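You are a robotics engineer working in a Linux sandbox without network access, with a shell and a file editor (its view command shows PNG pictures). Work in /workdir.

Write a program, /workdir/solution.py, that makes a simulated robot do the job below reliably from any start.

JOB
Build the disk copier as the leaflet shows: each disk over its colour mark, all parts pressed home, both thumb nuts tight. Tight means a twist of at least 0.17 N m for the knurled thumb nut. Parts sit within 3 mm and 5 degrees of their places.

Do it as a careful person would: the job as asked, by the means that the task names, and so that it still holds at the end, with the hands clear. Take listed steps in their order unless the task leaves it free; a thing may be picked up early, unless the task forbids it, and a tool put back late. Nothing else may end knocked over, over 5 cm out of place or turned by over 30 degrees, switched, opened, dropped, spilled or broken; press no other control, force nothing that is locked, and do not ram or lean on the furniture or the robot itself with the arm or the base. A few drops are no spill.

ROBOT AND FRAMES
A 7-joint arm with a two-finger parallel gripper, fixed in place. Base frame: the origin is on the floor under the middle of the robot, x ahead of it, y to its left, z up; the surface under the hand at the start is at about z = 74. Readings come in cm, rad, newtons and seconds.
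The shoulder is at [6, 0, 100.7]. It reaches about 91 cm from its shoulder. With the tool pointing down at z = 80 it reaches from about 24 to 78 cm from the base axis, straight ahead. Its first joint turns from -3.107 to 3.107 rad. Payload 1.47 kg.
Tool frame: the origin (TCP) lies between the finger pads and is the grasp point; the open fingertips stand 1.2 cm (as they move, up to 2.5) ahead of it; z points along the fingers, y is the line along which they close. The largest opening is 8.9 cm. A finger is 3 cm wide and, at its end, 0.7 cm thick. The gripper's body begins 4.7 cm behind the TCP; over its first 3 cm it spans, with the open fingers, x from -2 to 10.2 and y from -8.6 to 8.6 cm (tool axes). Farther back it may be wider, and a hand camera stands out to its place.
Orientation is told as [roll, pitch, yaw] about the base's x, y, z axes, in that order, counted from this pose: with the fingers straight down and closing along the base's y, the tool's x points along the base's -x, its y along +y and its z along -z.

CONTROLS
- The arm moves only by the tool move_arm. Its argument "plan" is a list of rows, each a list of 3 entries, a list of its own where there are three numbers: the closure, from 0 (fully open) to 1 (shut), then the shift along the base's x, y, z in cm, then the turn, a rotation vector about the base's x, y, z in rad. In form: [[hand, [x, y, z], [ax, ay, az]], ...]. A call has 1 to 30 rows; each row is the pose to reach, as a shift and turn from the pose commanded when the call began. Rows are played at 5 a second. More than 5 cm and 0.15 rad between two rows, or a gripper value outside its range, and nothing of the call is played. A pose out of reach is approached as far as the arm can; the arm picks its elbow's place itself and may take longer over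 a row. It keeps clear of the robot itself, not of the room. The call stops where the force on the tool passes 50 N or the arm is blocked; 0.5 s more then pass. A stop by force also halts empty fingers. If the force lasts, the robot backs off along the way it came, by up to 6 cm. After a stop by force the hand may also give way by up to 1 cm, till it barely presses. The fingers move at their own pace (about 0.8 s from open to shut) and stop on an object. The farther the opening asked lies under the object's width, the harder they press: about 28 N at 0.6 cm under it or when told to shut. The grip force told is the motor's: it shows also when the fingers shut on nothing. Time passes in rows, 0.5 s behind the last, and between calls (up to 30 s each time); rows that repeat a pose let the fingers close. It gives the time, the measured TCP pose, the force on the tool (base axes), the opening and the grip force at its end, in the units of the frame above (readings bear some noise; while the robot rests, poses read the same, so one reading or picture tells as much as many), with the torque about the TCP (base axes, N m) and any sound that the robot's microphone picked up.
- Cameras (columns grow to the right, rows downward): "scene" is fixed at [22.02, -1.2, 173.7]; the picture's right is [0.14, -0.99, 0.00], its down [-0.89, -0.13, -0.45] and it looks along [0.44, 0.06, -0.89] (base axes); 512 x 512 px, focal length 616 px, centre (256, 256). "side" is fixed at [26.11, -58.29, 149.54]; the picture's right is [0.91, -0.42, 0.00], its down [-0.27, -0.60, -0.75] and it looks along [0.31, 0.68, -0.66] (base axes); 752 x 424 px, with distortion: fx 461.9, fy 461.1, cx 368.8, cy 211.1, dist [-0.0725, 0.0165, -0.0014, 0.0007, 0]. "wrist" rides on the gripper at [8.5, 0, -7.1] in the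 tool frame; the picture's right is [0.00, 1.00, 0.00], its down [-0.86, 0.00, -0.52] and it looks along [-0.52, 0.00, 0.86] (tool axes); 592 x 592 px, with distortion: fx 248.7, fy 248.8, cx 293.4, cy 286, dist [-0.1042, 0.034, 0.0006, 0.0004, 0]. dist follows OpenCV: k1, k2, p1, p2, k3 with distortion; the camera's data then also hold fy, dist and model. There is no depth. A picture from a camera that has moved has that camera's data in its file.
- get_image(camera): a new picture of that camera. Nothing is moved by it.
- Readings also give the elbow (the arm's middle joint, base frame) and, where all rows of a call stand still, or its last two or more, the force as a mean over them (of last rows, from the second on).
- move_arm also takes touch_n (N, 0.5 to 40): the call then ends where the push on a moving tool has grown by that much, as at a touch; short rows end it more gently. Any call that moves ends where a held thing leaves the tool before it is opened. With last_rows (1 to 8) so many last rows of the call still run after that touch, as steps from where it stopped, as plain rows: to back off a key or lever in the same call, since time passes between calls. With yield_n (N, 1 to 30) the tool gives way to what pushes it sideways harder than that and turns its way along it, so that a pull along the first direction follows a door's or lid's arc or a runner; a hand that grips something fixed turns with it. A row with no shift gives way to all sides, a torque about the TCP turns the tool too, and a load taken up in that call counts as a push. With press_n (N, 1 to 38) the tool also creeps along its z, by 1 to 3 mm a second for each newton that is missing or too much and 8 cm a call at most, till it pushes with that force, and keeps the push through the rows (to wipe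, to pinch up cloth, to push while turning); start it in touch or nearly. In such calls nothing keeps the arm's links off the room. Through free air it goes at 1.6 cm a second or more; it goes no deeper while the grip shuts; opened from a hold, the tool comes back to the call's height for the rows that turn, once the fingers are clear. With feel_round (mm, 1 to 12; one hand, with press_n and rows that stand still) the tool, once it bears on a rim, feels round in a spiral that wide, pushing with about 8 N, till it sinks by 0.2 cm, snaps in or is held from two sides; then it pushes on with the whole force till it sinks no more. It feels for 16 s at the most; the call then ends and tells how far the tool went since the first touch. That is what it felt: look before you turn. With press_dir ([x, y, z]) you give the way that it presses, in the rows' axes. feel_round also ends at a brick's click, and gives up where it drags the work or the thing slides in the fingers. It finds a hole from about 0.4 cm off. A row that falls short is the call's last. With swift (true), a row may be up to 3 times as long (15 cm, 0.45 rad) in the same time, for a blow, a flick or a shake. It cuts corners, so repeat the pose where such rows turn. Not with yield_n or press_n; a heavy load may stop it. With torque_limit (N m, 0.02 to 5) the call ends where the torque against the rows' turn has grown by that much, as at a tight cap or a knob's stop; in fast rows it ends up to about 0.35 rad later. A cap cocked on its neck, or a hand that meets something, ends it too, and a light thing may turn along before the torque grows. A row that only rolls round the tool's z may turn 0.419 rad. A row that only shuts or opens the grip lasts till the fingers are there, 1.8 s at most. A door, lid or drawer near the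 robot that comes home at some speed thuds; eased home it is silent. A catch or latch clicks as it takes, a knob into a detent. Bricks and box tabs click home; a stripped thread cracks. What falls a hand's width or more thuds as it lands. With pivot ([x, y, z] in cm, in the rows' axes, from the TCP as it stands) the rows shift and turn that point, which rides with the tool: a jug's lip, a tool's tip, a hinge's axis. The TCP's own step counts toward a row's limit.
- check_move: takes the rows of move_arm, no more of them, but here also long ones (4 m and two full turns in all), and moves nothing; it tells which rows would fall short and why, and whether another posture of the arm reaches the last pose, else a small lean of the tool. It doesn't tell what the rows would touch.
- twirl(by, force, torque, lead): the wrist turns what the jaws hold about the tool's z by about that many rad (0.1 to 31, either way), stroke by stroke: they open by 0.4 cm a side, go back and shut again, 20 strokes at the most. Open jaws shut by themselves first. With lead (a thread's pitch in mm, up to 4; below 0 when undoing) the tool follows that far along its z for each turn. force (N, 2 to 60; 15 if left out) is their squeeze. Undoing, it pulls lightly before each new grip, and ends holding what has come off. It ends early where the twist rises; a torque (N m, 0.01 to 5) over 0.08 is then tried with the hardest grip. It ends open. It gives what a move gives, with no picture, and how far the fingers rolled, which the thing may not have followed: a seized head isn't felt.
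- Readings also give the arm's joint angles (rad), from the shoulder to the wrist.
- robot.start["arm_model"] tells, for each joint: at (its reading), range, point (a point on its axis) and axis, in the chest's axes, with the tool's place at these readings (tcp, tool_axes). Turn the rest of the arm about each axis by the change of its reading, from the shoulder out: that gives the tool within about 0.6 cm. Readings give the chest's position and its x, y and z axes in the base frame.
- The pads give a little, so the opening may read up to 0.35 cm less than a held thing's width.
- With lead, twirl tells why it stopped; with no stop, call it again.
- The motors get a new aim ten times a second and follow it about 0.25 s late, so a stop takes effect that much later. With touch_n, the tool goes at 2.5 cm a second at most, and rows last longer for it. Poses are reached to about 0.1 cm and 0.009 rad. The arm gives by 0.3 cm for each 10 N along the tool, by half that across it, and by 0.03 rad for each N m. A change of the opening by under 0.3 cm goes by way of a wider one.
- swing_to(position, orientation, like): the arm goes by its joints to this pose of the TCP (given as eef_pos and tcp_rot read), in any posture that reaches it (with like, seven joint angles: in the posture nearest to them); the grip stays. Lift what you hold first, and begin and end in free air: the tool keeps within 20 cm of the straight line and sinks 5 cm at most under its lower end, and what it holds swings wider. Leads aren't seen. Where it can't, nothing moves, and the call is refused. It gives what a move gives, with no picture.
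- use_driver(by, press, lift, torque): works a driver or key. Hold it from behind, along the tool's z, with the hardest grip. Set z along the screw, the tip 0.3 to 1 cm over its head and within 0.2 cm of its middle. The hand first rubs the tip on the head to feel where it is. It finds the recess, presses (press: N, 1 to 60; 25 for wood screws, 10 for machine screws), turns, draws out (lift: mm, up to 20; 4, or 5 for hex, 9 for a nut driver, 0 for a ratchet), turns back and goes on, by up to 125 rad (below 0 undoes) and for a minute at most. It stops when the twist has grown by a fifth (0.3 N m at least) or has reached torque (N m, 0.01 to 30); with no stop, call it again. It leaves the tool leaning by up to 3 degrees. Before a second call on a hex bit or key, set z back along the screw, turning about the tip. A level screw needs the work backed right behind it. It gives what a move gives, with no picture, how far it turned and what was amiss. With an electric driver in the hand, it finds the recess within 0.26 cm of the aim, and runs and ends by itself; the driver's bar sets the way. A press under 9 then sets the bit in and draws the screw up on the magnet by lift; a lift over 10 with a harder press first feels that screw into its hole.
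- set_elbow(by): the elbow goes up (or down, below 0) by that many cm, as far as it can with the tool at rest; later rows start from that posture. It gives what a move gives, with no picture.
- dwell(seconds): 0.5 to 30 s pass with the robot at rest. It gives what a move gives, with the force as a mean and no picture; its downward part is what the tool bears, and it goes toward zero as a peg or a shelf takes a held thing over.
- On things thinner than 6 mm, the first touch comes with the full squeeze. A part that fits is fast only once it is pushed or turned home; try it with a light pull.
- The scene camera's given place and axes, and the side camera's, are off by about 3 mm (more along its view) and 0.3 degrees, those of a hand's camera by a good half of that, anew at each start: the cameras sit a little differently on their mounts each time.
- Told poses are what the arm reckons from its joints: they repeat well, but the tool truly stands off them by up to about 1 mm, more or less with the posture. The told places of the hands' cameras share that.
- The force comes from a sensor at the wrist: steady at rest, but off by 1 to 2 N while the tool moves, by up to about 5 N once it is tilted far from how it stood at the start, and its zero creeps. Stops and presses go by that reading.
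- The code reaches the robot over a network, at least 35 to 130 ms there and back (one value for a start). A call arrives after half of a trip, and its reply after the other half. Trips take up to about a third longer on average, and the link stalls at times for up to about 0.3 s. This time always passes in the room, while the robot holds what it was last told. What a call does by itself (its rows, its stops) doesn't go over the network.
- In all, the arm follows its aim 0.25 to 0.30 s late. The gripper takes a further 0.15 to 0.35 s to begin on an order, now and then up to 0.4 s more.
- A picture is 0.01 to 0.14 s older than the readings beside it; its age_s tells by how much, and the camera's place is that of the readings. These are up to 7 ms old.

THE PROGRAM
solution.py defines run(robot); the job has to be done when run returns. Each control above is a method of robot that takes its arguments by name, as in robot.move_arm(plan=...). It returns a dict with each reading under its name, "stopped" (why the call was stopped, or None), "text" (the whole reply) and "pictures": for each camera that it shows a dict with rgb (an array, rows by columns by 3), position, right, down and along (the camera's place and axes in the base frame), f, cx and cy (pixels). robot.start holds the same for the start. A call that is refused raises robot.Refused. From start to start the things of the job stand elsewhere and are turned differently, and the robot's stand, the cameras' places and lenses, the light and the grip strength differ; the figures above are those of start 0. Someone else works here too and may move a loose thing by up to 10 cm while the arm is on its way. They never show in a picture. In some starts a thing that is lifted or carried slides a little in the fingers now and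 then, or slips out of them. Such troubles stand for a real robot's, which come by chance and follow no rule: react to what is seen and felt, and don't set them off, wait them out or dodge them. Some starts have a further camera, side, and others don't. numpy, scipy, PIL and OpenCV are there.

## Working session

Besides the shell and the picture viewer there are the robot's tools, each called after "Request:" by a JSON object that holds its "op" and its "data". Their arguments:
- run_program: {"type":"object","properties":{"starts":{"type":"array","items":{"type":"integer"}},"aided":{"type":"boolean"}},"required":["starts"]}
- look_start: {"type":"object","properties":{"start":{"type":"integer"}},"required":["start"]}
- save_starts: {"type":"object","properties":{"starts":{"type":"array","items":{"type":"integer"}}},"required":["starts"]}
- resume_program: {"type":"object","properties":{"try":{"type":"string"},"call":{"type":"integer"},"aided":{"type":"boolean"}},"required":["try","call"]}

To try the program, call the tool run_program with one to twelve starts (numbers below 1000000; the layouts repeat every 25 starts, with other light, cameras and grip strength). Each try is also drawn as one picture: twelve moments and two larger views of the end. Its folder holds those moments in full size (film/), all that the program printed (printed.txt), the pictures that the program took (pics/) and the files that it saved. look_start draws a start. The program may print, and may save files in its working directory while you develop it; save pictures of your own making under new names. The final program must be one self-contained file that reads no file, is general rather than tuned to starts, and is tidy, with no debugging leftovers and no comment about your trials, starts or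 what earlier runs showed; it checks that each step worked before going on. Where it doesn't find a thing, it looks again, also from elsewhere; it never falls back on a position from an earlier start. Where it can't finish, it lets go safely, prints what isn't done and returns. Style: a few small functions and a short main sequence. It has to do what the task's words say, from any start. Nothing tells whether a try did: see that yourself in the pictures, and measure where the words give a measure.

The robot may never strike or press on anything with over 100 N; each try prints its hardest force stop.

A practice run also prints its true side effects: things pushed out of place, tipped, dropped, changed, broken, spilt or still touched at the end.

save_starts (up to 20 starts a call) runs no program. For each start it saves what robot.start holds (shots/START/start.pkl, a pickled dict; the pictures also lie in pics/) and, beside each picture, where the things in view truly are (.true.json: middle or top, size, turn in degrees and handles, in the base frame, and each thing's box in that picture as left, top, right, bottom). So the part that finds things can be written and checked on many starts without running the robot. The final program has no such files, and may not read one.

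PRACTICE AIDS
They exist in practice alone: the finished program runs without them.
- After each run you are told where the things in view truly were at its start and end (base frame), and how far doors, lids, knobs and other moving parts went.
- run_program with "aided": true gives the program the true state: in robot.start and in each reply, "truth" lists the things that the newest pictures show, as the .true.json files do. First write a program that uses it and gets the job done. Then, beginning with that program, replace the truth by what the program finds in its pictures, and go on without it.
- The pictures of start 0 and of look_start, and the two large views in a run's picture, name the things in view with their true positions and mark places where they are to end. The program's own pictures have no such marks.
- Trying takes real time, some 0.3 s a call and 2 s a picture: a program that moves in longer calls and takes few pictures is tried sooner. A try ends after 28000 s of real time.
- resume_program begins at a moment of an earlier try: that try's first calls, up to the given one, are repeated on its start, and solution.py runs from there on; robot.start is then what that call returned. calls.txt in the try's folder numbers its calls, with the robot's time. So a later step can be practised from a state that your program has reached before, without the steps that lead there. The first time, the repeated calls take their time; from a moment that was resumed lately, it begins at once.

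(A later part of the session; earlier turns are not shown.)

View /workdir/o1.png

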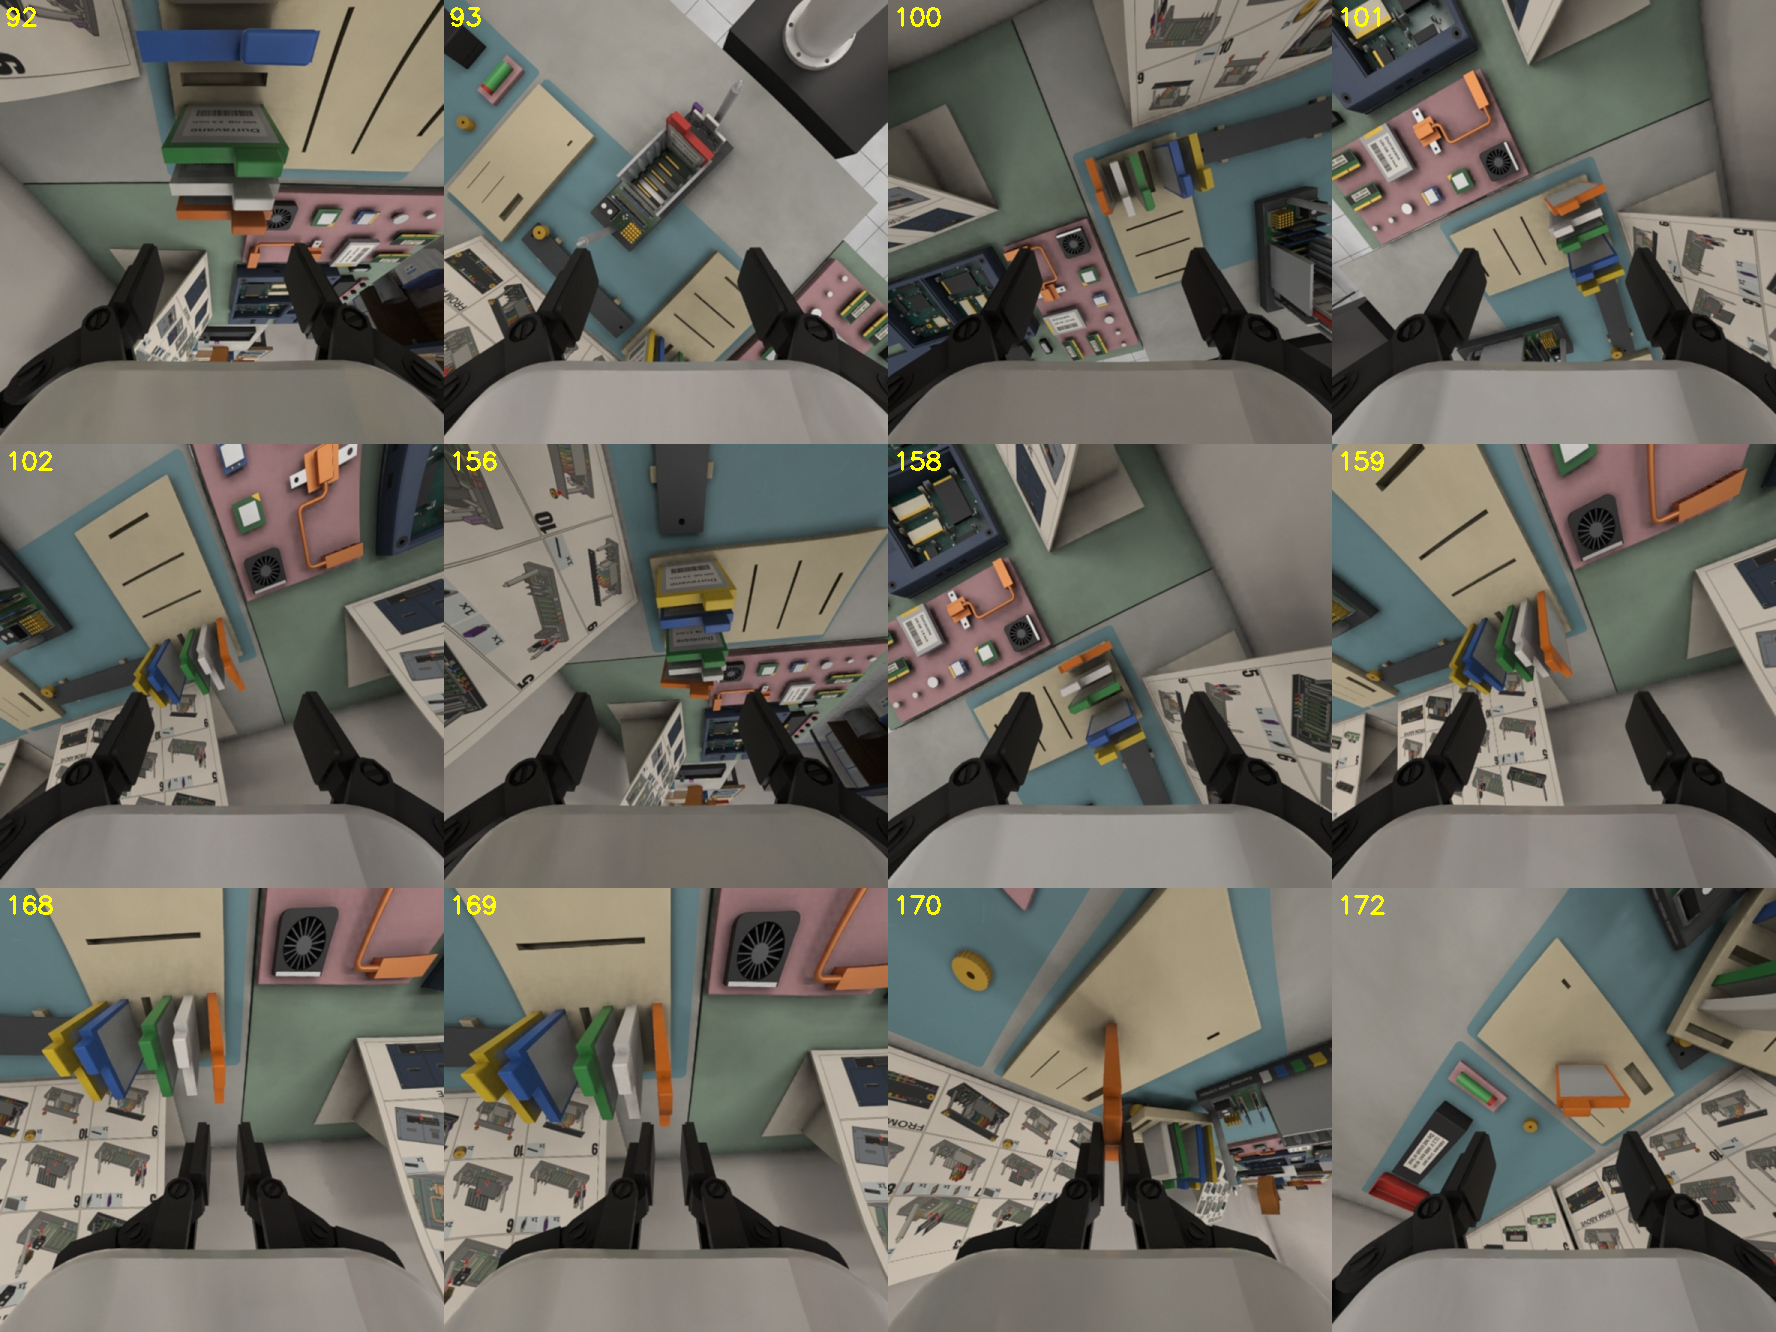

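View /workdir/o.png

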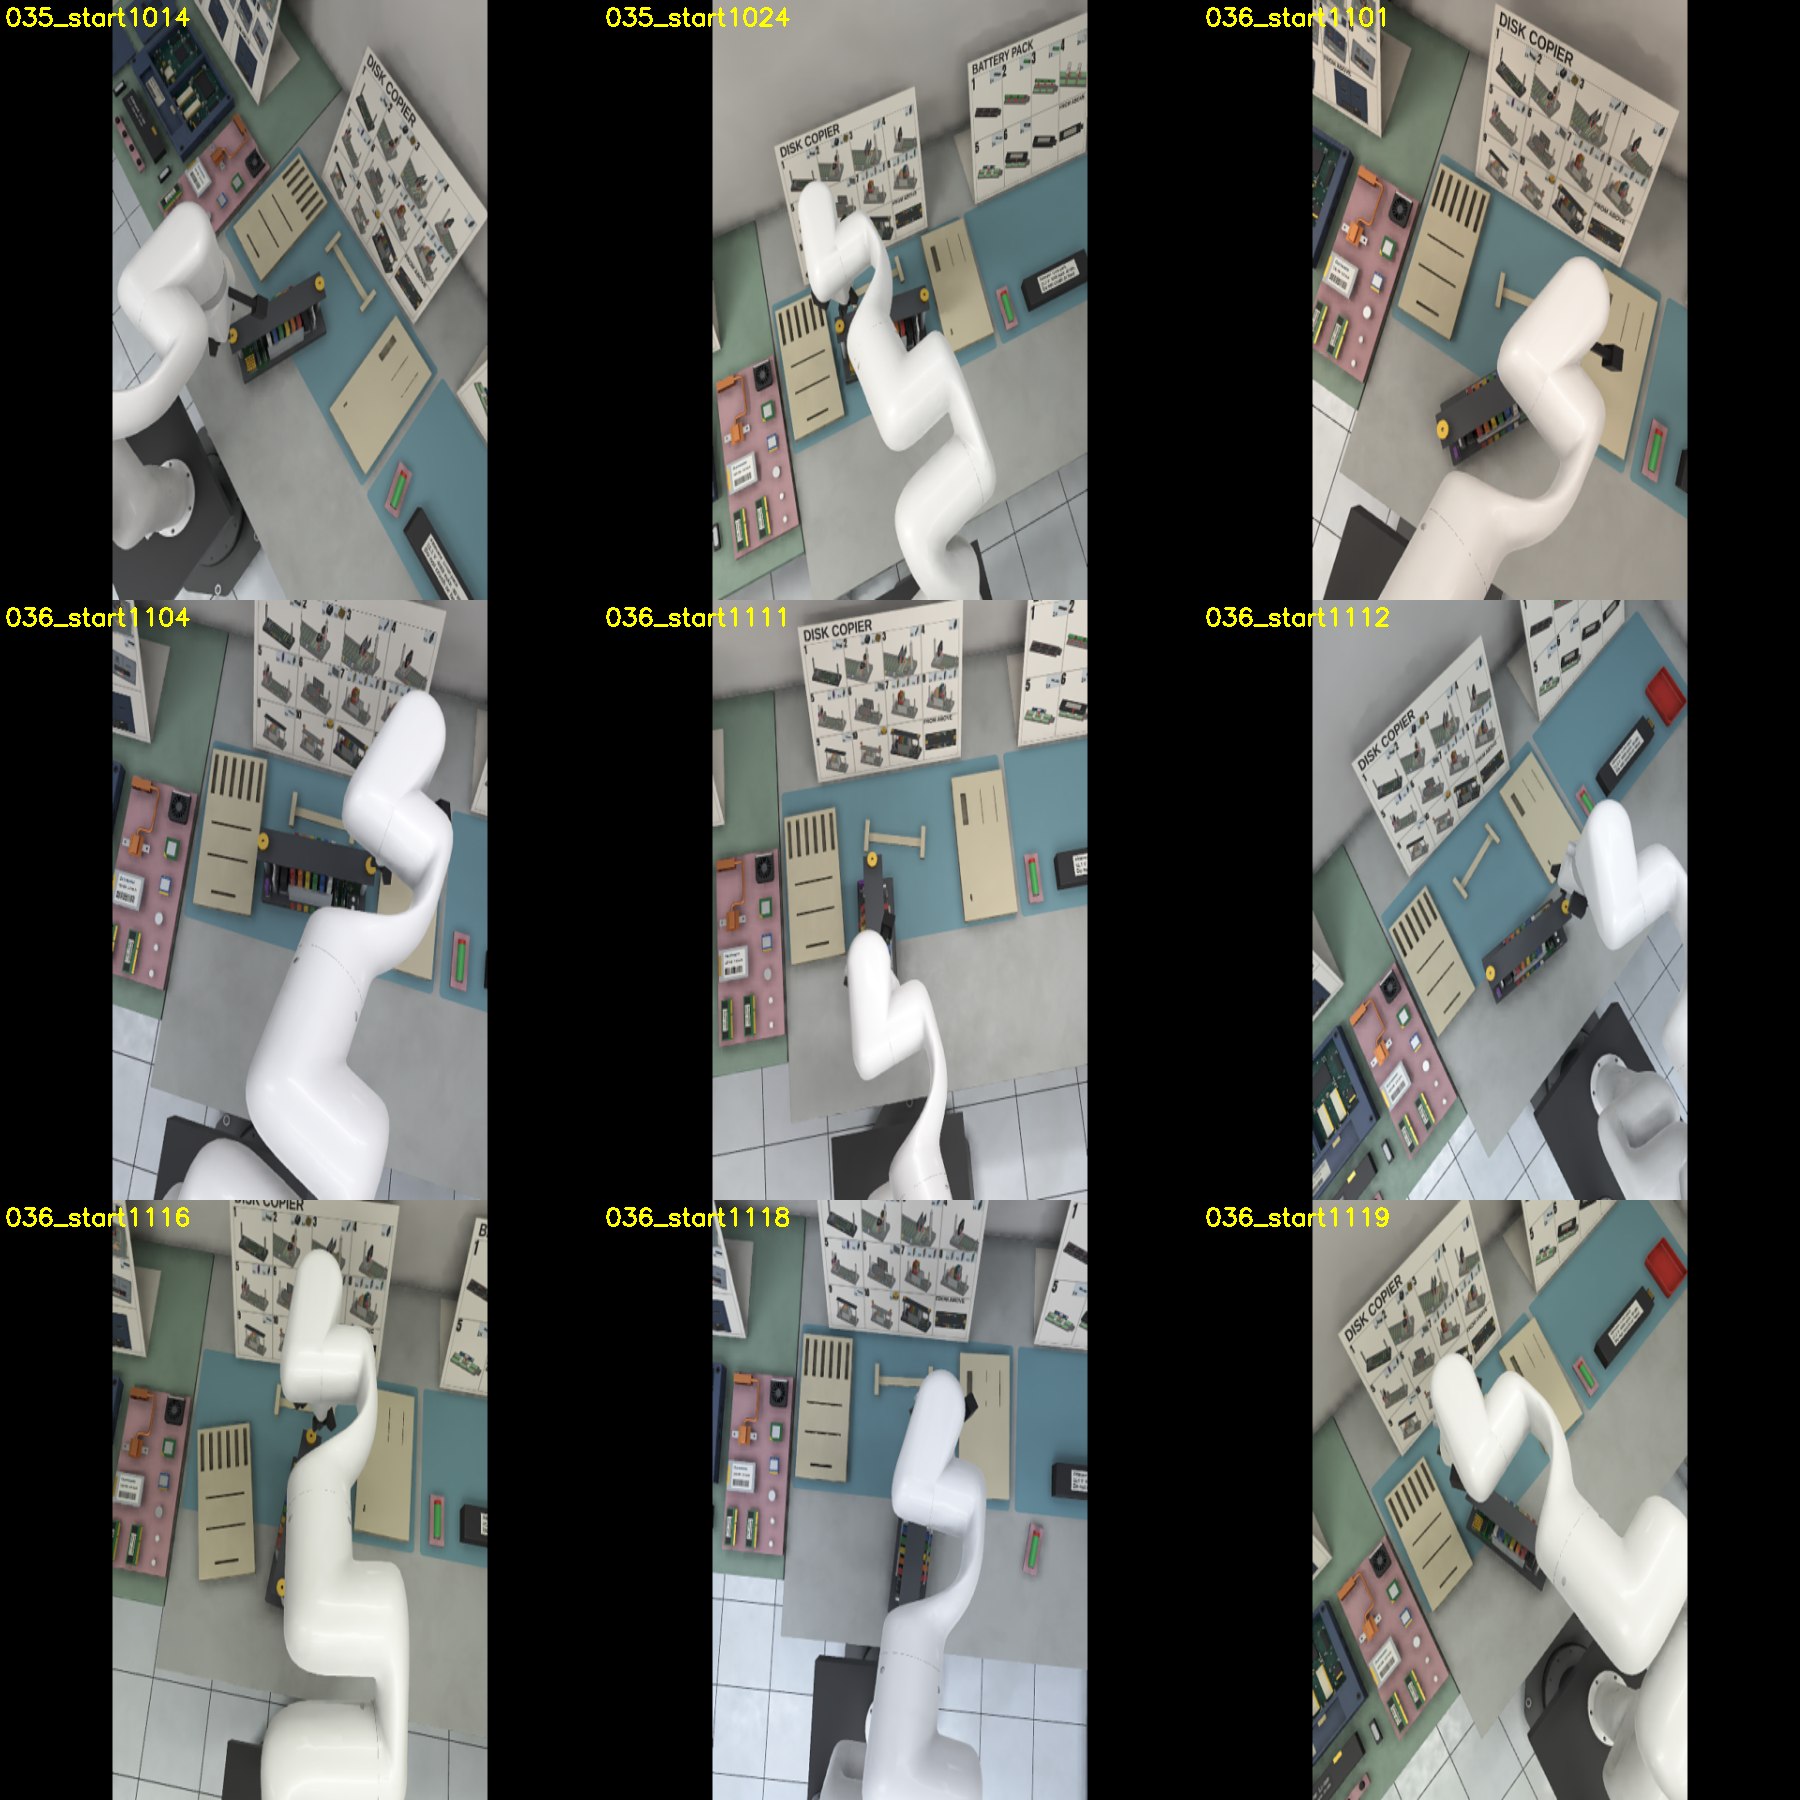

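```bash
cd /workdir; cmp solution.py runs/036_start1101/solution.py && echo "same as tested"; grep -n -i -E "truth|pickle|\bopen\(['\"f]|debug|trial|imwrite" solution.py | head; grep -n "^import\|^from" solution.py
```

```text
same as tested
6:import itertools
7:from collections import namedtuple
9:import cv2
10:import numpy as np
11:from scipy import ndimage, optimize
12:from scipy.spatial.transform import Rotation
```

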